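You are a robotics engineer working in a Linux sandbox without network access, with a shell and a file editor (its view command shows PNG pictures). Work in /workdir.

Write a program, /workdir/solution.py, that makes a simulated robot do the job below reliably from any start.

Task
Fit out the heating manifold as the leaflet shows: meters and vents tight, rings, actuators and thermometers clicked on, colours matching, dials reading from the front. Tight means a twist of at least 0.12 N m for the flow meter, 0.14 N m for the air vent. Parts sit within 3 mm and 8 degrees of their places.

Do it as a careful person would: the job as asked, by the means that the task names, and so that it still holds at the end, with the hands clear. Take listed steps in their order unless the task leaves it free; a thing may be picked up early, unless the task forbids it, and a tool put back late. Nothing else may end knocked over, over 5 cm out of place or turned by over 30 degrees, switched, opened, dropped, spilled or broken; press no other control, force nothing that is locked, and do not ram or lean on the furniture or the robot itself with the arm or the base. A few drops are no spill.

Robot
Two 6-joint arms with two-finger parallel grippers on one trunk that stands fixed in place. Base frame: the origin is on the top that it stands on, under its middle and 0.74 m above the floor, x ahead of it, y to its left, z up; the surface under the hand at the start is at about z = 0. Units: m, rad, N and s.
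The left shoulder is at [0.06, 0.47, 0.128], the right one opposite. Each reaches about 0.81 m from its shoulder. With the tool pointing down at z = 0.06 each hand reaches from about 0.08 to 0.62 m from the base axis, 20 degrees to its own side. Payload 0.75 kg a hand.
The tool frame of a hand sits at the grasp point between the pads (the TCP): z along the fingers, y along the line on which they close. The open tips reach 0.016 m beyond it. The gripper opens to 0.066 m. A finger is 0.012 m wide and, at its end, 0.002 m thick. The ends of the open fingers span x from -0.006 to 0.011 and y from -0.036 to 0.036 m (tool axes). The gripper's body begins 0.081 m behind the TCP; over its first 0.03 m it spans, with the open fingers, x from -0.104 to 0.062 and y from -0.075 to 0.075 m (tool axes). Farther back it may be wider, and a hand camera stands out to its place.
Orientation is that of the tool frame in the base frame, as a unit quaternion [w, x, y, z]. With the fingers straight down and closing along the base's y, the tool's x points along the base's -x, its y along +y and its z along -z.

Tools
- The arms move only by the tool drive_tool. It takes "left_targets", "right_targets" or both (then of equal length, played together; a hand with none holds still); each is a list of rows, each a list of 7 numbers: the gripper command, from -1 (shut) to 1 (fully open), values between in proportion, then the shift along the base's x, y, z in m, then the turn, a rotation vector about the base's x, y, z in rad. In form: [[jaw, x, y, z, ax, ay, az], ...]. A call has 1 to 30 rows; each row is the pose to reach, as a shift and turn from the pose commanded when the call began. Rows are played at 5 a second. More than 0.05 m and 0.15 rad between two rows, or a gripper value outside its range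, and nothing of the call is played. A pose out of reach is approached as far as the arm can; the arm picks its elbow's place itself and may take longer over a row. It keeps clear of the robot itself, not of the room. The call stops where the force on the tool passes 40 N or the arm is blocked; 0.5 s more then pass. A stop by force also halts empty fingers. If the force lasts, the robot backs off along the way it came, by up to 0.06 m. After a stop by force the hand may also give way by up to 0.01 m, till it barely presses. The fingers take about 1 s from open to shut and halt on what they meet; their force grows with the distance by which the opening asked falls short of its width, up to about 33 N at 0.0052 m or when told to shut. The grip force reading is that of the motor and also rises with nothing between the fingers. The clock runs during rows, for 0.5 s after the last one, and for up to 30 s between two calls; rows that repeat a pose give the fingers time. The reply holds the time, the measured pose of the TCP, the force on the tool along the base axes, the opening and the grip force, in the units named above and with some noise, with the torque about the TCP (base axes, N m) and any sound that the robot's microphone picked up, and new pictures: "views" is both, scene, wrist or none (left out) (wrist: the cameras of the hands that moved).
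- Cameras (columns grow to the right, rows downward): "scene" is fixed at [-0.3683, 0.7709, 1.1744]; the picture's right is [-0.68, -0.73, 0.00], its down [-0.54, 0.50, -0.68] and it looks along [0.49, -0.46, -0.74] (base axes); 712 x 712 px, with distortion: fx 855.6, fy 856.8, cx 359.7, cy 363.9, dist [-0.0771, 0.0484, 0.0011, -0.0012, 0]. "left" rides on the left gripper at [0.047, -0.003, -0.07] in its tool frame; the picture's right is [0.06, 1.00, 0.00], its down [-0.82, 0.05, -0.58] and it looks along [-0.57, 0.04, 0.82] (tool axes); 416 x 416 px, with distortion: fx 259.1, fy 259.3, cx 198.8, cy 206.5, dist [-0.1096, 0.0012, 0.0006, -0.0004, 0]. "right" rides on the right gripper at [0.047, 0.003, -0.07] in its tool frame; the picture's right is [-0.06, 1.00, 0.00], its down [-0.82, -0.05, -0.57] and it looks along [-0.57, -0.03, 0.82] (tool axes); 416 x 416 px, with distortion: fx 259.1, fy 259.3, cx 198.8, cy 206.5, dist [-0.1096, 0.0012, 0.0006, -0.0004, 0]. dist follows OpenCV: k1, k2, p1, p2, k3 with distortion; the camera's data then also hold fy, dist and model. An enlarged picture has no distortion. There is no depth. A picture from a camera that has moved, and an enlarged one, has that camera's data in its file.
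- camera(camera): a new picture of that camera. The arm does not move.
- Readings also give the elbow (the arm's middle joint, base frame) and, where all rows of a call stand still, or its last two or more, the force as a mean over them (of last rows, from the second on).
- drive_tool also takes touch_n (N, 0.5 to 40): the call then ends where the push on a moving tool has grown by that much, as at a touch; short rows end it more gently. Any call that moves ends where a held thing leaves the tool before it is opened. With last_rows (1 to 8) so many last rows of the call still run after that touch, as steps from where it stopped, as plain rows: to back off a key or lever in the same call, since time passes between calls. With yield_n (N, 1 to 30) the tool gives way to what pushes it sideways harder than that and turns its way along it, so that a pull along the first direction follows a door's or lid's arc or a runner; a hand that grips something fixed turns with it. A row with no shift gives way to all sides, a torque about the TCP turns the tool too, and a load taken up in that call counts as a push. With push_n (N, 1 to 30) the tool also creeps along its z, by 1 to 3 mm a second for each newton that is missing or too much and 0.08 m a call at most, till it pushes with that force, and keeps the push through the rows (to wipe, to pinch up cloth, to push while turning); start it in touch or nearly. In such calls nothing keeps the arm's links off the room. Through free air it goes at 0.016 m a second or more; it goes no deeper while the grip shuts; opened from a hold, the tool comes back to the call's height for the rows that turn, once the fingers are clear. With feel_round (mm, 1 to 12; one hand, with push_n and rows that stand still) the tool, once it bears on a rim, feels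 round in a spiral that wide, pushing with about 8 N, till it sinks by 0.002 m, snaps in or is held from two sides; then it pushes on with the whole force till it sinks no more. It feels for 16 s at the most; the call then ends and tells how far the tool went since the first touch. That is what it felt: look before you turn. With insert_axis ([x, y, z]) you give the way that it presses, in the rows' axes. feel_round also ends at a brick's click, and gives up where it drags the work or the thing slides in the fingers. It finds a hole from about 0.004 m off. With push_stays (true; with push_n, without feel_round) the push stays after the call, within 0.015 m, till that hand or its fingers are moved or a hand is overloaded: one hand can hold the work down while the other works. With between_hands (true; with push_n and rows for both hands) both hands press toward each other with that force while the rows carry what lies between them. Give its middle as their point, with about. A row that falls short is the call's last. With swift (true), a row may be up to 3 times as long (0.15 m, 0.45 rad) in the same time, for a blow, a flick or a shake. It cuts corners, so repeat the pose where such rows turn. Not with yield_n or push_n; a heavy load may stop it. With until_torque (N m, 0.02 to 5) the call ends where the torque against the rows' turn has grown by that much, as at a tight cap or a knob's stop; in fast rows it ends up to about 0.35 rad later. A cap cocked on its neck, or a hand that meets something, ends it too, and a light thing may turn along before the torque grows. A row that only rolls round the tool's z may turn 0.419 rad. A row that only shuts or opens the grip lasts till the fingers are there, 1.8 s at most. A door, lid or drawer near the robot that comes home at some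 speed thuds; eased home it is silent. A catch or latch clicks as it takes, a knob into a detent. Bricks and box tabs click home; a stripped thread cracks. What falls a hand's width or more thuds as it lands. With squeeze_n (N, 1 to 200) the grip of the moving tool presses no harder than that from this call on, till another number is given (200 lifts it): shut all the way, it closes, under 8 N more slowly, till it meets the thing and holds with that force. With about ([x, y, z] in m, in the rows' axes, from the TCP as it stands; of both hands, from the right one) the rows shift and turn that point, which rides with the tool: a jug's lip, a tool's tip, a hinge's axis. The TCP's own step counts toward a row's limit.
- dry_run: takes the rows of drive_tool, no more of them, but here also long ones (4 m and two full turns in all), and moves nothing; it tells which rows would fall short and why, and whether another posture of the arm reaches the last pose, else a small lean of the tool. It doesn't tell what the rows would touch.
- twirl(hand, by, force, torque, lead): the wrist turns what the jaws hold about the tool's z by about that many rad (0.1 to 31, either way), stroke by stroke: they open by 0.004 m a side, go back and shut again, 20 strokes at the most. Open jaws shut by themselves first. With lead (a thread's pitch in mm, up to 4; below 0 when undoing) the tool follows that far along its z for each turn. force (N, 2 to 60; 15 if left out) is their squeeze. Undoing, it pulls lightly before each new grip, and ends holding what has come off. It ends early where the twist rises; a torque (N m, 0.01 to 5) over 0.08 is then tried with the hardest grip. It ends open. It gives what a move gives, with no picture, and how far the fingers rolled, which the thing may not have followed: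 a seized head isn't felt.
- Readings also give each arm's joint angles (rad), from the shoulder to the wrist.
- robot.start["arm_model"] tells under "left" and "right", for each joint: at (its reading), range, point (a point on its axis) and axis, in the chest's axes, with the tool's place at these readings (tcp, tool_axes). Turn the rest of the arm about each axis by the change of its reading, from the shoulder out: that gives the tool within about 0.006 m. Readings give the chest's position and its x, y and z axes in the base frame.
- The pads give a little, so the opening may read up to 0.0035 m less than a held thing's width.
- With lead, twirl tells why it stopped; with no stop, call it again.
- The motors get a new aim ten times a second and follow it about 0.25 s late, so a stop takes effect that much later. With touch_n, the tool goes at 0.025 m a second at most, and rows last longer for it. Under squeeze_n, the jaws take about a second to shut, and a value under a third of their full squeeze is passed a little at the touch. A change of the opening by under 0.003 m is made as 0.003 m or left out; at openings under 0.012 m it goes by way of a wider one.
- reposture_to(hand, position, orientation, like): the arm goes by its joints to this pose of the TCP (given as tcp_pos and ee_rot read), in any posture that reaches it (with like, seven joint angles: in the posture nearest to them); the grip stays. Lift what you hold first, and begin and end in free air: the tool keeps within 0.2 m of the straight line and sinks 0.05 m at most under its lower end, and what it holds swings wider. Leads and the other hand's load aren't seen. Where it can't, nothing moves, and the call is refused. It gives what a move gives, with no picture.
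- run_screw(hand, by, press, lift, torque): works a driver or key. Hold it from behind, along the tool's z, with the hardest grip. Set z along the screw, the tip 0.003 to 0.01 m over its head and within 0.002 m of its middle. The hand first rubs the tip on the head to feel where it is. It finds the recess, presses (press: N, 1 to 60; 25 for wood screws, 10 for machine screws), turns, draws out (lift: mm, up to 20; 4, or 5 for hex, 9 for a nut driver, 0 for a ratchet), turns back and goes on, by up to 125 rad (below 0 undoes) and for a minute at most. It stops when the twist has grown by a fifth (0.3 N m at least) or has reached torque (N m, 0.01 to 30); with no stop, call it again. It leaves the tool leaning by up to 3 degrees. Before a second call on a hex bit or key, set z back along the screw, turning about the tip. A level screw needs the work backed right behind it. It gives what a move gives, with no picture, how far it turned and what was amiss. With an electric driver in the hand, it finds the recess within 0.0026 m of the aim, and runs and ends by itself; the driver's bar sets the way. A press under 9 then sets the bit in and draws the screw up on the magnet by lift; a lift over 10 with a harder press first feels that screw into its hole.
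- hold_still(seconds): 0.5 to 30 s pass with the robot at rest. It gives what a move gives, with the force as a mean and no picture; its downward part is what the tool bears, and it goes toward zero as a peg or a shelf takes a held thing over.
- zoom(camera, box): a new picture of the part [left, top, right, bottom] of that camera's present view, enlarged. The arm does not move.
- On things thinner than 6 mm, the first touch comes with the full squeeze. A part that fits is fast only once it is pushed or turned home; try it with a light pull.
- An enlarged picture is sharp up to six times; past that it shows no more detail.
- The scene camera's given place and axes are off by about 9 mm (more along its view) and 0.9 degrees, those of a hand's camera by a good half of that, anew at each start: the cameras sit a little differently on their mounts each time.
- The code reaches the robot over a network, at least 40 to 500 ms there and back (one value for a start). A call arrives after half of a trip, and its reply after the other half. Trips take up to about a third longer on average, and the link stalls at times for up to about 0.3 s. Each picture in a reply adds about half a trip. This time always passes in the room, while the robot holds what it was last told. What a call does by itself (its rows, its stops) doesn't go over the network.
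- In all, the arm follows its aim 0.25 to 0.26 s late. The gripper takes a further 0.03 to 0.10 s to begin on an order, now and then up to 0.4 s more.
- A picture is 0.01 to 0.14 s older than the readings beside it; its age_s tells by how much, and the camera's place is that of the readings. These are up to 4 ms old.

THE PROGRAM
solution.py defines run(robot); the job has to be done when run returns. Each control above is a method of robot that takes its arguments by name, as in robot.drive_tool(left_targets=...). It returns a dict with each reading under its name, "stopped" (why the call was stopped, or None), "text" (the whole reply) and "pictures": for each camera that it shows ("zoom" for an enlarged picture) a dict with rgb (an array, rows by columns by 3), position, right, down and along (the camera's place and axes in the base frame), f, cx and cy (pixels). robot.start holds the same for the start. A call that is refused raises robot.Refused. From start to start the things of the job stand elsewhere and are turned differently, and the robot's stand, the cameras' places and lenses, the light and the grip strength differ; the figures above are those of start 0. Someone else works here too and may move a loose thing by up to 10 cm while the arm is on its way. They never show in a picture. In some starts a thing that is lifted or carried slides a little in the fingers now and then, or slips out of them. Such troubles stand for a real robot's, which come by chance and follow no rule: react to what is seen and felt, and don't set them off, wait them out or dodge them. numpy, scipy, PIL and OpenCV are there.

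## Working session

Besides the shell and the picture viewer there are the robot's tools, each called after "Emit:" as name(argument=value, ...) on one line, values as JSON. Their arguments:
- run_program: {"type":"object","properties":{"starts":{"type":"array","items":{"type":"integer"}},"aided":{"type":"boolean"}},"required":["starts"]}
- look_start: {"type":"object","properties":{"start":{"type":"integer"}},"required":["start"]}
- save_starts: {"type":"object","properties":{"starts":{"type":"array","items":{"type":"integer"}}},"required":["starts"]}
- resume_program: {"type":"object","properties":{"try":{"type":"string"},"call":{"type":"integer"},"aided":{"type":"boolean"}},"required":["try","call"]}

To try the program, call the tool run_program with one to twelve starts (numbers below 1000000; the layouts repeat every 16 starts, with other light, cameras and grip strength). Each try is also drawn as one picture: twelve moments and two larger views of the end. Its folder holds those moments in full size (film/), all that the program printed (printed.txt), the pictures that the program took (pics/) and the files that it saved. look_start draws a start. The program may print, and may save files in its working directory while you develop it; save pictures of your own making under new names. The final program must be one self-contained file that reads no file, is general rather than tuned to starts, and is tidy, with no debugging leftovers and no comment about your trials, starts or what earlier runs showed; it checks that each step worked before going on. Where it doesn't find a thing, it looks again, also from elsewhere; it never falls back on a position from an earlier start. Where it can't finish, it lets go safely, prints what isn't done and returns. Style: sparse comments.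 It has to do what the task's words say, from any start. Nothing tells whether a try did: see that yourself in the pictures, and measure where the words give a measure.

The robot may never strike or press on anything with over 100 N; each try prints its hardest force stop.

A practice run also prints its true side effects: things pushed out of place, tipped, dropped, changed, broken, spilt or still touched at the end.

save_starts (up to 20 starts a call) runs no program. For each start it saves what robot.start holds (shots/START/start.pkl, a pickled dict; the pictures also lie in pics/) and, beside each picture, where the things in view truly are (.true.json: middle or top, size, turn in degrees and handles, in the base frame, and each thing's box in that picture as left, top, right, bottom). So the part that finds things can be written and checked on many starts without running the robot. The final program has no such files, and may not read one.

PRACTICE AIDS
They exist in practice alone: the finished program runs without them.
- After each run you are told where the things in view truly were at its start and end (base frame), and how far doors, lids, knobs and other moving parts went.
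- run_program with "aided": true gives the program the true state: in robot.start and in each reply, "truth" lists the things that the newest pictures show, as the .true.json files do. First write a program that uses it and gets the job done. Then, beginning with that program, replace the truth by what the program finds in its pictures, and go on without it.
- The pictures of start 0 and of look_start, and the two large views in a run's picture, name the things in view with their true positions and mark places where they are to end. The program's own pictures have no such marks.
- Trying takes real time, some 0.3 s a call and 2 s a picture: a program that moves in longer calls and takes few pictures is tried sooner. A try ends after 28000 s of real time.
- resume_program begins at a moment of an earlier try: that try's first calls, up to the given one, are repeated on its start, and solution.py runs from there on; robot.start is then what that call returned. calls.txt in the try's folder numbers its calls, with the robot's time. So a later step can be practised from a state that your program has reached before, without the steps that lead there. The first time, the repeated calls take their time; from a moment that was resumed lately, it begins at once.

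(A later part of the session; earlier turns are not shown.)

Emit:
run_program(starts=[5012,5013,5014,5015,5016,5017,5018,5019,5020,5021,5022,5023])

```text
start 5012: the program ran to its end; ended at 1748 s after 1175 calls; force stops 0; side effects: none; picture: runs/054_start5012/film.png
truly, at the start (base frame, m): lock collar middle [0.524, 0.463, 0.006], turned 42.0 degrees; lock collar middle [0.173, 0.29, 0.006], turned 76.0 degrees; lock collar middle [0.191, 0.146, 0.006], turned 160.0 degrees; lock collar middle [0.061, 0.308, 0.006], turned -129.0 degrees; flow meter middle [0.357, 0.435, 0.05], turned -108.0 degrees; valve adapter ring middle [0.167, -0.209, 0.006], turned -96.0 degrees; yellow actuator middle [0.209, -0.406, 0.026], turned -97.0 degrees; flow meter middle [0.341, 0.385, 0.05], turned -108.0 degrees; valve adapter ring middle [0.19, -0.314, 0.006], turned -115.0 degrees; green actuator middle [0.377, -0.278, 0.026], turned -78.0 degrees; flow meter middle [0.325, 0.334, 0.05], turned -108.0 degrees; valve adapter ring middle [0.314, -0.287, 0.006], turned -86.0 degrees; orange actuator middle [0.371, -0.438, 0.026], turned -108.0 degrees; flow meter middle [0.308, 0.284, 0.05], turned -108.0 degrees; valve adapter ring middle [0.317, -0.361, 0.006], turned -72.0 degrees; purple actuator middle [0.461, -0.374, 0.026], turned -75.0 degrees
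truly, at the end (base frame, m): lock collar middle [0.355, 0.048, 0.09], turned -47.0 degrees; lock collar middle [0.355, -0.063, 0.09], turned -105.0 degrees; lock collar middle [0.355, -0.117, 0.09], turned 175.0 degrees; lock collar middle [0.355, -0.007, 0.09], turned 156.0 degrees; flow meter middle [0.355, 0.048, 0.092], turned 147.0 degrees; yellow actuator middle [0.27, 0.048, 0.092], turned -157.0 degrees; flow meter middle [0.355, -0.007, 0.092], turned 93.0 degrees; green actuator middle [0.27, -0.007, 0.092], turned -58.0 degrees; flow meter middle [0.355, -0.062, 0.092], turned 91.0 degrees; orange actuator middle [0.27, -0.062, 0.092], turned -48.0 degrees; flow meter middle [0.355, -0.117, 0.092], turned -123.0 degrees; purple actuator middle [0.27, -0.117, 0.092], turned -30.0 degrees; air vent middle [0.27, -0.173, 0.089], turned 150.0 degrees; red thermometer middle [0.355, 0.105, 0.078], turned -90.0 degrees; air vent middle [0.355, -0.173, 0.089], turned 178.0 degrees; blue thermometer middle [0.27, 0.105, 0.078], turned -90.0 degrees
Trying again after: the lock collar is not where it was seen

start 5013: the program ran to its end; ended at 1996 s after 1301 calls; force stops 0; side effects: none; picture: runs/054_start5013/film.png
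truly, at the start (base frame, m): lock collar middle [0.237, 0.46, 0.006], turned -151.0 degrees; lock collar middle [0.195, 0.359, 0.006], turned -134.0 degrees; lock collar middle [0.144, 0.297, 0.006], turned -20.0 degrees; lock collar middle [0.464, 0.139, 0.006], turned 61.0 degrees; flow meter middle [0.392, 0.378, 0.05], turned -99.0 degrees; valve adapter ring middle [0.134, -0.265, 0.006], turned -74.0 degrees; yellow actuator middle [0.226, -0.41, 0.021], turned -179.0 degrees; flow meter middle [0.384, 0.325, 0.05], turned -99.0 degrees; valve adapter ring middle [0.154, -0.333, 0.006], turned -91.0 degrees; green actuator middle [0.39, -0.254, 0.026], turned -84.0 degrees; flow meter middle [0.376, 0.273, 0.05], turned -99.0 degrees; valve adapter ring middle [0.245, -0.273, 0.006], turned -136.0 degrees; orange actuator middle [0.419, -0.411, 0.026], turned -81.0 degrees; flow meter middle [0.368, 0.22, 0.05], turned -99.0 degrees; valve adapter ring middle [0.272, -0.344, 0.006], turned -101.0 degrees; purple actuator middle [0.319, -0.407, 0.026], turned -68.0 degrees
truly, at the end (base frame, m): lock collar middle [0.355, 0.048, 0.09], turned 119.0 degrees; lock collar middle [0.355, -0.008, 0.09], turned 45.0 degrees; lock collar middle [0.355, -0.062, 0.09], turned 144.0 degrees; lock collar middle [0.354, -0.118, 0.09], turned -29.0 degrees; flow meter middle [0.355, 0.048, 0.092], turned -172.0 degrees; yellow actuator middle [0.27, 0.048, 0.092], turned -139.0 degrees; flow meter middle [0.355, -0.007, 0.092], turned -106.0 degrees; green actuator middle [0.27, -0.007, 0.092], turned -99.0 degrees; flow meter middle [0.355, -0.062, 0.092], turned 97.0 degrees; orange actuator middle [0.27, -0.062, 0.092], turned 9.0 degrees; flow meter middle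 [0.355, -0.117, 0.092], turned -99.0 degrees; purple actuator middle [0.27, -0.117, 0.092], turned -23.0 degrees; air vent middle [0.27, -0.173, 0.089], turned 173.0 degrees; red thermometer middle [0.355, 0.105, 0.078], turned -90.0 degrees; air vent middle [0.355, -0.173, 0.089], turned -125.0 degrees; blue thermometer middle [0.27, 0.105, 0.078], turned -91.0 degrees

start 5014: the program ran to its end; ended at 1709 s after 1164 calls; force stops 0; side effects: none; picture: runs/054_start5014/film.png
truly, at the start (base frame, m): lock collar middle [0.413, 0.526, 0.006], turned 43.0 degrees; lock collar middle [0.431, 0.633, 0.006], turned 39.0 degrees; lock collar middle [0.164, 0.779, 0.006], turned 89.0 degrees; flow meter middle [0.268, 0.643, 0.05], turned -81.0 degrees; valve adapter ring middle [0.118, 0.016, 0.006], turned -108.0 degrees; yellow actuator middle [0.092, -0.162, 0.026], turned -122.0 degrees; flow meter middle [0.276, 0.59, 0.05], turned -81.0 degrees; valve adapter ring middle [0.171, -0.133, 0.006], turned 26.0 degrees; green actuator middle [0.441, -0.009, 0.026], turned -118.0 degrees; flow meter middle [0.283, 0.538, 0.05], turned -81.0 degrees; valve adapter ring middle [0.195, -0.029, 0.006], turned -93.0 degrees; orange actuator middle [0.199, -0.213, 0.021], turned 81.0 degrees; flow meter middle [0.291, 0.485, 0.05], turned -81.0 degrees; valve adapter ring middle [0.246, -0.085, 0.006], turned -76.0 degrees; purple actuator middle [0.402, -0.107, 0.026], turned -94.0 degrees; air vent middle [0.208, 0.634, 0.047], turned -81.0 degrees
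truly, at the end (base frame, m): lock collar middle [0.305, 0.133, 0.09], turned 59.0 degrees; lock collar middle [0.305, 0.243, 0.09], turned -95.0 degrees; lock collar middle [0.304, 0.188, 0.09], turned 67.0 degrees; lock collar middle [0.306, 0.297, 0.09], turned -76.0 degrees; flow meter middle [0.305, 0.297, 0.092], turned 150.0 degrees; yellow actuator middle [0.22, 0.297, 0.092], turned -122.0 degrees; flow meter middle [0.305, 0.243, 0.092], turned 114.0 degrees; green actuator middle [0.22, 0.243, 0.092], turned 1.0 degrees; flow meter middle [0.305, 0.188, 0.092], turned 85.0 degrees; orange actuator middle [0.22, 0.188, 0.092], turned 15.0 degrees; flow meter middle [0.305, 0.133, 0.092], turned 38.0 degrees; purple actuator middle [0.22, 0.132, 0.092], turned 70.0 degrees; air vent middle [0.22, 0.077, 0.089], turned -107.0 degrees; red thermometer middle [0.305, 0.355, 0.078], turned -90.0 degrees; air vent middle [0.305, 0.077, 0.089], turned -90.0 degrees; blue thermometer middle [0.22, 0.355, 0.078], turned -90.0 degrees

start 5015: the program ran to its end; ended at 1760 s after 1201 calls; force stops 0; side effects: none; picture: runs/054_start5015/film.png
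truly, at the start (base frame, m): lock collar middle [0.141, 0.104, 0.006], turned 6.0 degrees; lock collar middle [0.558, 0.39, 0.006], turned 94.0 degrees; lock collar middle [0.52, 0.313, 0.006], turned 45.0 degrees; lock collar middle [0.181, -0.088, 0.006], turned 168.0 degrees; flow meter middle [0.4, 0.386, 0.05], turned -101.0 degrees; valve adapter ring middle [0.204, -0.289, 0.006], turned -122.0 degrees; yellow actuator middle [0.223, -0.454, 0.026], turned -86.0 degrees; flow meter middle [0.389, 0.334, 0.05], turned -101.0 degrees; valve adapter ring middle [0.099, -0.322, 0.006], turned -64.0 degrees; green actuator middle [0.402, -0.285, 0.026], turned -79.0 degrees; flow meter middle [0.379, 0.282, 0.05], turned -101.0 degrees; valve adapter ring middle [0.277, -0.268, 0.006], turned -76.0 degrees; orange actuator middle [0.307, -0.412, 0.026], turned -79.0 degrees; flow meter middle [0.369, 0.23, 0.05], turned -101.0 degrees; valve adapter ring middle [0.29, -0.348, 0.006], turned -89.0 degrees; purple actuator middle [0.473, -0.324, 0.026], turned -80.0 degrees
truly, at the end (base frame, m): lock collar middle [0.355, -0.063, 0.09], turned 50.0 degrees; lock collar middle [0.355, 0.048, 0.09], turned 5.0 degrees; lock collar middle [0.355, -0.008, 0.09], turned -95.0 degrees; lock collar middle [0.355, -0.118, 0.09], turned -162.0 degrees; flow meter middle [0.355, 0.048, 0.092], turned 173.0 degrees; yellow actuator middle [0.27, 0.048, 0.092], turned -69.0 degrees; flow meter middle [0.355, -0.008, 0.092], turned -114.0 degrees; green actuator middle [0.27, -0.008, 0.092], turned -46.0 degrees; flow meter middle [0.355, -0.063, 0.092], turned 93.0 degrees; orange actuator middle [0.27, -0.062, 0.092], turned -39.0 degrees; flow meter middle [0.355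, -0.118, 0.092], turned -80.0 degrees; purple actuator middle [0.27, -0.118, 0.092], turned -39.0 degrees; air vent middle [0.27, -0.173, 0.089], turned -169.0 degrees; red thermometer middle [0.355, 0.105, 0.078], turned -91.0 degrees; air vent middle [0.355, -0.173, 0.089], turned -155.0 degrees; blue thermometer middle [0.27, 0.105, 0.078], turned -91.0 degrees
Trying again after: the yellow actuator is not where it was seen

start 5016: the program ran to its end; ended at 1540 s after 1117 calls; force stops 0; side effects: none; picture: runs/054_start5016/film.png
truly, at the start (base frame, m): lock collar middle [0.339, 0.302, 0.006], turned 61.0 degrees; lock collar middle [0.181, 0.197, 0.006], turned 52.0 degrees; lock collar middle [0.439, 0.423, 0.006], turned 6.0 degrees; lock collar middle [0.129, 0.012, 0.006], turned -141.0 degrees; flow meter middle [0.364, 0.548, 0.05], turned -99.0 degrees; valve adapter ring middle [0.189, -0.168, 0.006], turned 174.0 degrees; yellow actuator middle [0.139, -0.326, 0.026], turned -108.0 degrees; flow meter middle [0.356, 0.495, 0.05], turned -99.0 degrees; valve adapter ring middle [0.128, -0.131, 0.006], turned -60.0 degrees; green actuator middle [0.367, -0.16, 0.026], turned -99.0 degrees; flow meter middle [0.347, 0.443, 0.05], turned -99.0 degrees; valve adapter ring middle [0.292, -0.157, 0.006], turned -105.0 degrees; orange actuator middle [0.307, -0.318, 0.026], turned -101.0 degrees; flow meter middle [0.339, 0.39, 0.05], turned -99.0 degrees; valve adapter ring middle [0.24, -0.258, 0.006], turned -106.0 degrees; purple actuator middle [0.383, -0.275, 0.021], turned 177.0 degrees
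truly, at the end (base frame, m): lock collar middle [0.355, 0.093, 0.09], turned 46.0 degrees; lock collar middle [0.355, 0.038, 0.09], turned 23.0 degrees; lock collar middle [0.355, 0.148, 0.09], turned 171.0 degrees; lock collar middle [0.354, -0.018, 0.09], turned -35.0 degrees; flow meter middle [0.355, 0.148, 0.092], turned 156.0 degrees; yellow actuator middle [0.27, 0.148, 0.092], turned -63.0 degrees; flow meter middle [0.355, 0.093, 0.092], turned -138.0 degrees; green actuator middle [0.27, 0.093, 0.092], turned -99.0 degrees; flow meter middle [0.355, 0.038, 0.092], turned 88.0 degrees; orange actuator middle [0.27, 0.037, 0.092], turned -71.0 degrees; flow meter middle [0.355, -0.018, 0.092], turned 21.0 degrees; purple actuator middle [0.27, -0.018, 0.092], turned 59.0 degrees; air vent middle [0.27, -0.073, 0.089], turned -158.0 degrees; red thermometer middle [0.355, 0.205, 0.078], turned -90.0 degrees; air vent middle [0.355, -0.073, 0.089], turned -112.0 degrees; blue thermometer middle [0.27, 0.205, 0.079], turned -90.0 degrees

start 5017: the program ran to its end; ended at 1486 s after 1211 calls; force stops 0; side effects: none; picture: runs/054_start5017/film.png
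truly, at the start (base frame, m): lock collar middle [0.027, 0.254, 0.006], turned -130.0 degrees; lock collar middle [0.275, 0.22, 0.006], turned 87.0 degrees; lock collar middle [0.162, 0.147, 0.006], turned 173.0 degrees; lock collar middle [0.202, 0.463, 0.006], turned 153.0 degrees; flow meter middle [0.42, 0.414, 0.05], turned -76.0 degrees; valve adapter ring middle [0.172, -0.259, 0.006], turned -89.0 degrees; yellow actuator middle [0.139, -0.323, 0.026], turned -66.0 degrees; flow meter middle [0.433, 0.363, 0.05], turned -76.0 degrees; valve adapter ring middle [0.236, -0.29, 0.006], turned -116.0 degrees; green actuator middle [0.366, -0.276, 0.026], turned -76.0 degrees; flow meter middle [0.447, 0.311, 0.05], turned -76.0 degrees; valve adapter ring middle [0.303, -0.254, 0.006], turned -92.0 degrees; orange actuator middle [0.299, -0.47, 0.021], turned 61.0 degrees; flow meter middle [0.46, 0.26, 0.05], turned -76.0 degrees; valve adapter ring middle [0.308, -0.349, 0.006], turned -110.0 degrees; purple actuator middle [0.392, -0.394, 0.026], turned -121.0 degrees
truly, at the end (base frame, m): lock collar middle [0.355, -0.007, 0.09], turned -134.0 degrees; lock collar middle [0.356, -0.063, 0.09], turned -84.0 degrees; lock collar middle [0.355, -0.118, 0.09], turned -168.0 degrees; lock collar middle [0.354, 0.048, 0.09], turned 48.0 degrees; flow meter middle [0.355, 0.048, 0.092], turned -162.0 degrees; yellow actuator middle [0.27, 0.048, 0.092], turned -155.0 degrees; flow meter middle [0.355, -0.007, 0.092], turned -137.0 degrees; green actuator middle [0.27, -0.007, 0.092], turned -31.0 degrees; flow meter middle [0.355, -0.062, 0.092], turned 89.0 degrees; orange actuator middle [0.27, -0.062, 0.092], turned 51.0 degrees; flow meter middle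 [0.355, -0.117, 0.092], turned -116.0 degrees; purple actuator middle [0.27, -0.117, 0.092], turned -76.0 degrees; air vent middle [0.27, -0.173, 0.089], turned -161.0 degrees; red thermometer middle [0.355, 0.105, 0.078], turned -90.0 degrees; air vent middle [0.355, -0.173, 0.089], turned -132.0 degrees; blue thermometer middle [0.27, 0.105, 0.078], turned -90.0 degrees

start 5018: the program ran to its end; ended at 1667 s after 1111 calls; force stops 0; side effects: none; picture: runs/054_start5018/film.png
truly, at the start (base frame, m): lock collar middle [0.132, 0.29, 0.006], turned 100.0 degrees; lock collar middle [0.151, 0.08, 0.006], turned 166.0 degrees; lock collar middle [0.239, 0.393, 0.006], turned 17.0 degrees; lock collar middle [0.428, 0.161, 0.006], turned -99.0 degrees; flow meter middle [0.417, 0.499, 0.05], turned -87.0 degrees; valve adapter ring middle [0.143, -0.109, 0.006], turned -58.0 degrees; yellow actuator middle [0.262, -0.39, 0.026], turned -94.0 degrees; flow meter middle [0.42, 0.446, 0.05], turned -87.0 degrees; valve adapter ring middle [0.168, -0.301, 0.006], turned -51.0 degrees; green actuator middle [0.447, -0.21, 0.026], turned -61.0 degrees; flow meter middle [0.423, 0.393, 0.05], turned -87.0 degrees; valve adapter ring middle [0.307, -0.205, 0.006], turned -89.0 degrees; orange actuator middle [0.419, -0.402, 0.026], turned -86.0 degrees; flow meter middle [0.425, 0.34, 0.05], turned -87.0 degrees; valve adapter ring middle [0.298, -0.281, 0.006], turned 94.0 degrees; purple actuator middle [0.426, -0.318, 0.026], turned -89.0 degrees
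truly, at the end (base frame, m): lock collar middle [0.356, 0.097, 0.09], turned 84.0 degrees; lock collar middle [0.355, -0.068, 0.09], turned 166.0 degrees; lock collar middle [0.355, 0.043, 0.09], turned -88.0 degrees; lock collar middle [0.355, -0.013, 0.09], turned 21.0 degrees; flow meter middle [0.355, 0.097, 0.092], turned -177.0 degrees; yellow actuator middle [0.27, 0.097, 0.092], turned -48.0 degrees; flow meter middle [0.355, 0.043, 0.092], turned -125.0 degrees; green actuator middle [0.27, 0.043, 0.092], turned -31.0 degrees; flow meter middle [0.355, -0.013, 0.092], turned -147.0 degrees; orange actuator middle [0.27, -0.012, 0.092], turned -41.0 degrees; flow meter middle [0.355, -0.068, 0.092], turned 79.0 degrees; purple actuator middle [0.27, -0.068, 0.092], turned -59.0 degrees; air vent middle [0.27, -0.123, 0.089], turned 169.0 degrees; red thermometer middle [0.355, 0.155, 0.078], turned -95.0 degrees; air vent middle [0.355, -0.123, 0.089], turned 169.0 degrees; blue thermometer middle [0.27, 0.155, 0.078], turned -90.0 degrees
Trying again after: the lock collar is not where it was seen

start 5019: the program ran to its end; ended at 1490 s after 1171 calls; force stops 0; side effects: none; picture: runs/054_start5019/film.png
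truly, at the start (base frame, m): lock collar middle [0.162, 0.255, 0.006], turned 46.0 degrees; lock collar middle [0.604, 0.357, 0.006], turned 56.0 degrees; lock collar middle [0.468, 0.549, 0.006], turned -64.0 degrees; lock collar middle [0.16, -0.06, 0.006], turned 22.0 degrees; flow meter middle [0.376, 0.463, 0.05], turned -100.0 degrees; valve adapter ring middle [0.201, -0.214, 0.006], turned -104.0 degrees; yellow actuator middle [0.137, -0.253, 0.026], turned -80.0 degrees; flow meter middle [0.367, 0.411, 0.05], turned -100.0 degrees; valve adapter ring middle [0.241, -0.305, 0.006], turned -98.0 degrees; green actuator middle [0.425, -0.222, 0.021], turned 137.0 degrees; flow meter middle [0.358, 0.359, 0.05], turned -100.0 degrees; valve adapter ring middle [0.305, -0.208, 0.006], turned -75.0 degrees; orange actuator middle [0.269, -0.396, 0.026], turned -95.0 degrees; flow meter middle [0.349, 0.306, 0.05], turned -100.0 degrees; valve adapter ring middle [0.34, -0.286, 0.006], turned -90.0 degrees; purple actuator middle [0.4, -0.344, 0.026], turned -86.0 degrees
truly, at the end (base frame, m): lock collar middle [0.355, -0.012, 0.09], turned 15.0 degrees; lock collar middle [0.355, 0.042, 0.09], turned -139.0 degrees; lock collar middle [0.354, 0.098, 0.09], turned -168.0 degrees; lock collar middle [0.355, -0.068, 0.09], turned 31.0 degrees; flow meter middle [0.355, 0.098, 0.092], turned 173.0 degrees; yellow actuator middle [0.27, 0.097, 0.092], turned -80.0 degrees; flow meter middle [0.355, 0.042, 0.092], turned -129.0 degrees; green actuator middle [0.27, 0.043, 0.092], turned 105.0 degrees; flow meter middle [0.355, -0.012, 0.092], turned 96.0 degrees; orange actuator middle [0.27, -0.013, 0.092], turned -65.0 degrees; flow meter middle [0.355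, -0.068, 0.092], turned 56.0 degrees; purple actuator middle [0.27, -0.068, 0.092], turned -57.0 degrees; air vent middle [0.27, -0.123, 0.089], turned 173.0 degrees; red thermometer middle [0.355, 0.155, 0.078], turned -90.0 degrees; air vent middle [0.355, -0.123, 0.089], turned -108.0 degrees; blue thermometer middle [0.27, 0.155, 0.078], turned -90.0 degrees
Trying again after: the air vent is not where it was seen

start 5020: the program ran to its end; ended at 2097 s after 1252 calls; force stops 0; side effects: none; picture: runs/054_start5020/film.png
truly, at the start (base frame, m): lock collar middle [0.429, 0.313, 0.006], turned 157.0 degrees; lock collar middle [0.436, 0.501, 0.006], turned 114.0 degrees; lock collar middle [0.187, 0.393, 0.006], turned -11.0 degrees; lock collar middle [0.166, 0.275, 0.006], turned 2.0 degrees; flow meter middle [0.32, 0.404, 0.05], turned -83.0 degrees; valve adapter ring middle [0.247, -0.252, 0.006], turned -82.0 degrees; yellow actuator middle [0.229, -0.455, 0.026], turned -115.0 degrees; flow meter middle [0.327, 0.352, 0.05], turned -83.0 degrees; green actuator middle [0.404, -0.251, 0.026], turned -76.0 degrees; flow meter middle [0.333, 0.299, 0.05], turned -83.0 degrees; valve adapter ring middle [0.36, -0.32, 0.006], turned -117.0 degrees; orange actuator middle [0.447, -0.329, 0.021], turned -60.0 degrees; flow meter middle [0.339, 0.247, 0.05], turned -83.0 degrees; valve adapter ring middle [0.26, -0.312, 0.006], turned -98.0 degrees; purple actuator middle [0.307, -0.404, 0.026], turned -105.0 degrees; air vent middle [0.261, 0.397, 0.047], turned -83.0 degrees
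truly, at the end (base frame, m): lock collar middle [0.355, -0.063, 0.09], turned 98.0 degrees; lock collar middle [0.355, 0.047, 0.09], turned 7.0 degrees; lock collar middle [0.355, -0.008, 0.09], turned -162.0 degrees; lock collar middle [0.355, -0.117, 0.09], turned 152.0 degrees; flow meter middle [0.355, 0.047, 0.092], turned 171.0 degrees; yellow actuator middle [0.27, 0.047, 0.092], turned -159.0 degrees; flow meter middle [0.355, -0.008, 0.092], turned -128.0 degrees; green actuator middle [0.27, -0.008, 0.092], turned 14.0 degrees; flow meter middle [0.355, -0.063, 0.092], turned 112.0 degrees; orange actuator middle [0.27, -0.062, 0.092], turned 46.0 degrees; flow meter middle [0.355, -0.117, 0.092], turned -113.0 degrees; purple actuator middle [0.27, -0.118, 0.092], turned -61.0 degrees; air vent middle [0.27, -0.173, 0.089], turned -169.0 degrees; red thermometer middle [0.355, 0.105, 0.078], turned -90.0 degrees; air vent middle [0.355, -0.173, 0.089], turned -122.0 degrees; blue thermometer middle [0.27, 0.105, 0.078], turned -90.0 degrees

start 5021: the program ran to its end; ended at 1428 s after 1164 calls; force stops 0; side effects: none; picture: runs/054_start5021/film.png
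truly, at the start (base frame, m): lock collar middle [0.44, 0.226, 0.006], turned 83.0 degrees; lock collar middle [0.468, 0.572, 0.006], turned 81.0 degrees; lock collar middle [0.388, 0.631, 0.006], turned -78.0 degrees; lock collar middle [0.431, 0.483, 0.006], turned -88.0 degrees; flow meter middle [0.34, 0.523, 0.05], turned -94.0 degrees; valve adapter ring middle [0.197, -0.185, 0.006], turned -94.0 degrees; yellow actuator middle [0.179, -0.318, 0.026], turned -89.0 degrees; flow meter middle [0.337, 0.47, 0.05], turned -94.0 degrees; valve adapter ring middle [0.223, -0.258, 0.006], turned -96.0 degrees; green actuator middle [0.431, -0.171, 0.026], turned -117.0 degrees; flow meter middle [0.333, 0.417, 0.05], turned -94.0 degrees; valve adapter ring middle [0.288, -0.188, 0.006], turned -109.0 degrees; orange actuator middle [0.271, -0.36, 0.026], turned -115.0 degrees; flow meter middle [0.33, 0.364, 0.05], turned -94.0 degrees; valve adapter ring middle [0.313, -0.26, 0.006], turned -109.0 degrees; purple actuator middle [0.464, -0.245, 0.026], turned -54.0 degrees
truly, at the end (base frame, m): lock collar middle [0.355, -0.018, 0.09], turned 84.0 degrees; lock collar middle [0.355, 0.092, 0.09], turned -54.0 degrees; lock collar middle [0.355, 0.148, 0.09], turned 163.0 degrees; lock collar middle [0.355, 0.038, 0.09], turned 137.0 degrees; flow meter middle [0.355, 0.148, 0.092], turned 163.0 degrees; yellow actuator middle [0.27, 0.148, 0.092], turned 17.0 degrees; flow meter middle [0.355, 0.092, 0.092], turned 85.0 degrees; green actuator middle [0.27, 0.092, 0.092], turned -102.0 degrees; flow meter middle [0.355, 0.038, 0.092], turned -159.0 degrees; orange actuator middle [0.27, 0.037, 0.092], turned -86.0 degrees; flow meter middle [0.355,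 -0.018, 0.092], turned -5.0 degrees; purple actuator middle [0.27, -0.018, 0.092], turned -24.0 degrees; air vent middle [0.27, -0.073, 0.089], turned -64.0 degrees; red thermometer middle [0.355, 0.205, 0.078], turned -90.0 degrees; air vent middle [0.355, -0.073, 0.089], turned 167.0 degrees; blue thermometer middle [0.27, 0.205, 0.078], turned -89.0 degrees
Trying again after: the yellow actuator is not where it was seen

start 5022: the program ran to its end; ended at 1756 s after 1274 calls; force stops 0; side effects: none; picture: runs/054_start5022/film.png
truly, at the start (base frame, m): lock collar middle [0.25, 0.434, 0.006], turned 3.0 degrees; lock collar middle [0.136, 0.193, 0.006], turned -180.0 degrees; lock collar middle [0.463, 0.15, 0.006], turned 161.0 degrees; lock collar middle [0.103, 0.343, 0.006], turned -121.0 degrees; flow meter middle [0.489, 0.399, 0.05], turned -95.0 degrees; valve adapter ring middle [0.14, -0.255, 0.006], turned -117.0 degrees; yellow actuator middle [0.161, -0.344, 0.021], turned 145.0 degrees; flow meter middle [0.484, 0.347, 0.05], turned -95.0 degrees; valve adapter ring middle [0.238, -0.328, 0.006], turned -124.0 degrees; green actuator middle [0.382, -0.264, 0.026], turned -76.0 degrees; flow meter middle [0.48, 0.294, 0.05], turned -95.0 degrees; valve adapter ring middle [0.316, -0.288, 0.006], turned -80.0 degrees; orange actuator middle [0.354, -0.466, 0.021], turned -175.0 degrees; flow meter middle [0.475, 0.241, 0.05], turned -95.0 degrees; valve adapter ring middle [0.241, -0.256, 0.006], turned -74.0 degrees; purple actuator middle [0.422, -0.376, 0.026], turned -112.0 degrees
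truly, at the end (base frame, m): lock collar middle [0.355, 0.048, 0.09], turned -74.0 degrees; lock collar middle [0.355, -0.007, 0.09], turned 106.0 degrees; lock collar middle [0.354, -0.118, 0.09], turned 72.0 degrees; lock collar middle [0.355, -0.063, 0.09], turned 60.0 degrees; flow meter middle [0.355, 0.048, 0.092], turned 175.0 degrees; yellow actuator middle [0.27, 0.047, 0.092], turned -117.0 degrees; flow meter middle [0.355, -0.007, 0.092], turned 85.0 degrees; green actuator middle [0.27, -0.008, 0.092], turned -60.0 degrees; flow meter middle [0.355, -0.063, 0.092], turned 85.0 degrees; orange actuator middle [0.27, -0.063, 0.092], turned 15.0 degrees; flow meter middle [0.355, -0.118, 0.092], turned -102.0 degrees; purple actuator middle [0.27, -0.117, 0.092], turned -22.0 degrees; air vent middle [0.27, -0.173, 0.089], turned -178.0 degrees; red thermometer middle [0.355, 0.105, 0.078], turned -90.0 degrees; air vent middle [0.355, -0.173, 0.089], turned -117.0 degrees; blue thermometer middle [0.27, 0.105, 0.078], turned -90.0 degrees
Trying again after: the adapter ring is not where it was seen

start 5023: the program ran to its end; ended at 1480 s after 1132 calls; force stops 0; side effects: none; picture: runs/054_start5023/film.png
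truly, at the start (base frame, m): lock collar middle [0.425, 0.602, 0.006], turned 156.0 degrees; lock collar middle [0.488, 0.385, 0.006], turned 40.0 degrees; lock collar middle [0.333, 0.613, 0.006], turned 149.0 degrees; lock collar middle [0.162, 0.155, 0.006], turned -97.0 degrees; flow meter middle [0.389, 0.481, 0.05], turned -126.0 degrees; valve adapter ring middle [0.153, -0.108, 0.006], turned -124.0 degrees; yellow actuator middle [0.127, -0.317, 0.026], turned -86.0 degrees; flow meter middle [0.358, 0.438, 0.05], turned -126.0 degrees; valve adapter ring middle [0.188, -0.221, 0.006], turned -125.0 degrees; green actuator middle [0.368, -0.159, 0.026], turned -94.0 degrees; flow meter middle [0.327, 0.396, 0.05], turned -126.0 degrees; valve adapter ring middle [0.297, -0.168, 0.006], turned -127.0 degrees; orange actuator middle [0.447, -0.329, 0.026], turned -66.0 degrees; flow meter middle [0.296, 0.353, 0.05], turned -126.0 degrees; valve adapter ring middle [0.286, -0.289, 0.006], turned -57.0 degrees; purple actuator middle [0.371, -0.27, 0.026], turned -95.0 degrees
truly, at the end (base frame, m): lock collar middle [0.354, 0.093, 0.09], turned 20.0 degrees; lock collar middle [0.354, 0.038, 0.09], turned -81.0 degrees; lock collar middle [0.354, 0.148, 0.09], turned 30.0 degrees; lock collar middle [0.355, -0.018, 0.09], turned -158.0 degrees; flow meter middle [0.355, 0.148, 0.092], turned 144.0 degrees; yellow actuator middle [0.27, 0.147, 0.092], turned -48.0 degrees; flow meter middle [0.355, 0.093, 0.092], turned 88.0 degrees; green actuator middle [0.27, 0.093, 0.092], turned -95.0 degrees; flow meter middle [0.355, 0.038, 0.092], turned 85.0 degrees; orange actuator middle [0.27, 0.037, 0.092], turned -20.0 degrees; flow meter middle [0.355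, -0.018, 0.092], turned 14.0 degrees; purple actuator middle [0.27, -0.018, 0.092], turned -64.0 degrees; air vent middle [0.27, -0.073, 0.089], turned -76.0 degrees; red thermometer middle [0.355, 0.205, 0.078], turned -90.0 degrees; air vent middle [0.355, -0.073, 0.089], turned 151.0 degrees; blue thermometer middle [0.27, 0.205, 0.078], turned -90.0 degrees
```

```bash
cd /workdir; ls runs/054_start5018 | head; tail -5 runs/054_start5018/calls.txt; grep -ci snap runs/054_start50*/calls.txt; grep -ciE "thud|crack" runs/054_start50*/calls.txt; cat dev/lastpics.py; ls runs/054_start5018/film
```

```text
calls.txt
film
film.png
pics
printed.txt
solution.py
1107 1658.7 s drive_tool
1108 1660.3 s drive_tool
1109 1660.6 s camera
1110 1661.2 s camera
1111 1666.8 s drive_tool
runs/054_start5012/calls.txt:0
runs/054_start5013/calls.txt:0
runs/054_start5014/calls.txt:0
runs/054_start5015/calls.txt:0
runs/054_start5016/calls.txt:0
runs/054_start5017/calls.txt:0
runs/054_start5018/calls.txt:0
runs/054_start5019/calls.txt:0
runs/054_start5020/calls.txt:0
runs/054_start5021/calls.txt:0
runs/054_start5022/calls.txt:0
runs/054_start5023/calls.txt:0
runs/054_start5012/calls.txt:0
runs/054_start5013/calls.txt:0
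runs/054_start5014/calls.txt:0
runs/054_start5015/calls.txt:0
runs/054_start5016/calls.txt:0
runs/054_start5017/calls.txt:0
runs/054_start5018/calls.txt:0
runs/054_start5019/calls.txt:0
runs/054_start5020/calls.txt:0
runs/054_start5021/calls.txt:0
runs/054_start5022/calls.txt:0
runs/054_start5023/calls.txt:0
import sys,glob,cv2,numpy as np
def last(run,n):
    return sorted(glob.glob(f'/workdir/runs/{run}/pics/*.png'),key=lambda f:int(f.split('/')[-1].split('_')[0]))[-n:]
n=int(sys.argv[1]); ims=[]
for run in sys.argv[2:]:
    for f in last(run,n):
        im=cv2.resize(cv2.imread(f),(416,416)); cv2.putText(im,run[-6:]+' '+f.split('/')[-1],(5,15),0,0.5,(0,255,255),1); ims.append(im)
c=4
while len(ims)%c: ims.append(np.zeros_like(ims[0]))
cv2.imwrite('/workdir/v/a.png',np.vstack([np.hstack(ims[i:i+c]) for i in range(0,len(ims),c)]))
00_0s.png
01_49s.png
02_108s.png
03_161s.png
04_255s.png
05_394s.png
06_610s.png
07_795s.png
08_979s.png
09_1145s.png
10_1411s.png
11_1667s.png
```

View /workdir/runs/054_start5018/film.png

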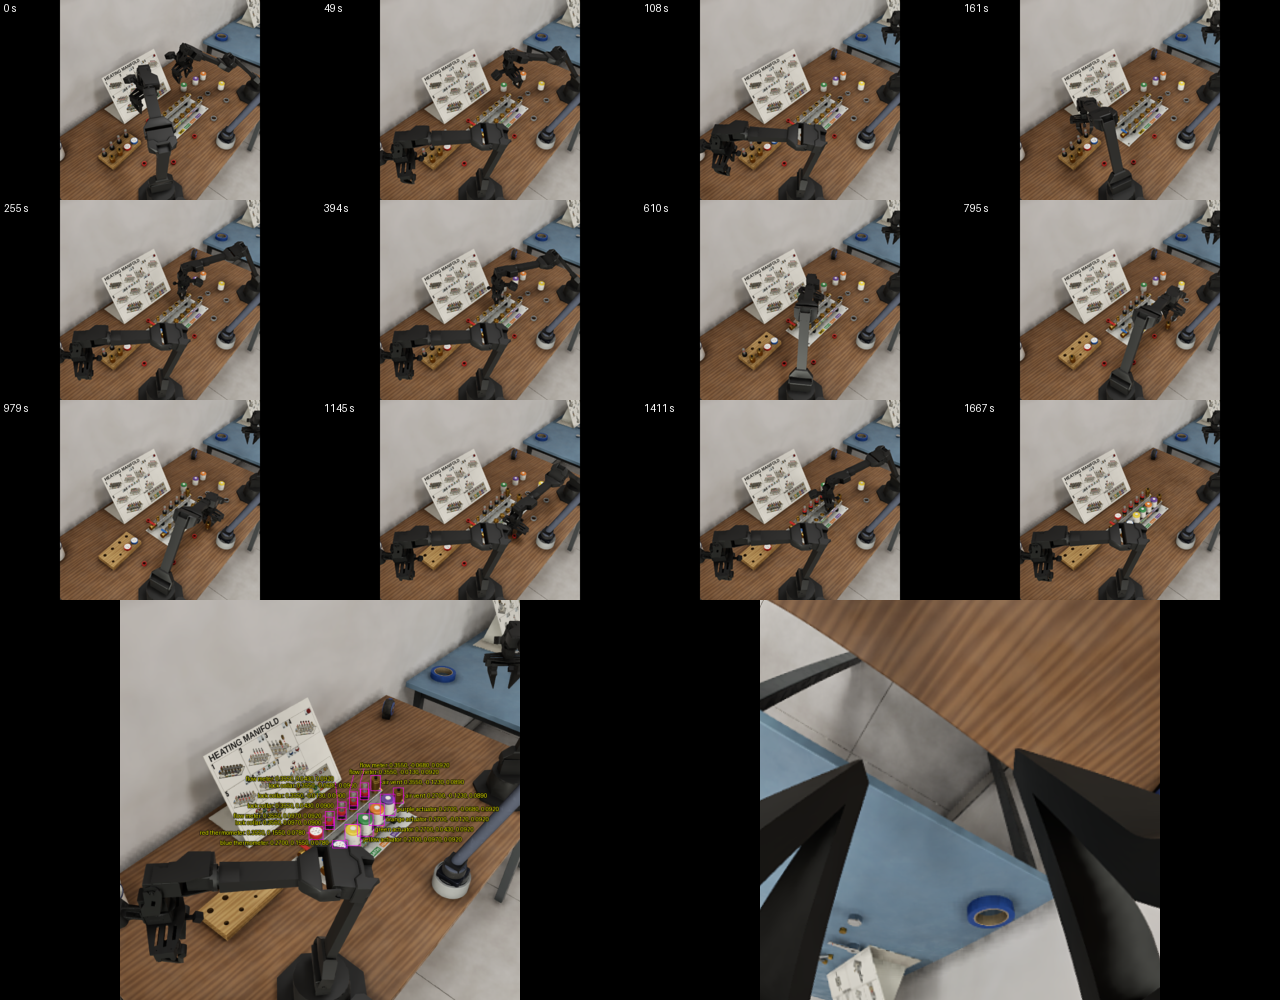

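```bash
cd /workdir; python dev/lastpics.py 12 054_start5018; ls runs/054_start5018/pics | tail -30 | tr '\n' ' '
```

```text
944_left.json 944_left.png 947_left.json 947_left.png 948_left.json 948_left.png 955_left.json 955_left.png 956_left.json 956_left.png 967_left.json 967_left.png 968_left.json 968_left.png 972_right.json 972_right.png 973_right.json 973_right.png 979_right.json 979_right.png 980_right.json 980_right.png 994_right.json 994_right.png 995_right.json 995_right.png 997_right.json 997_right.png 998_right.json 998_right.png 
```

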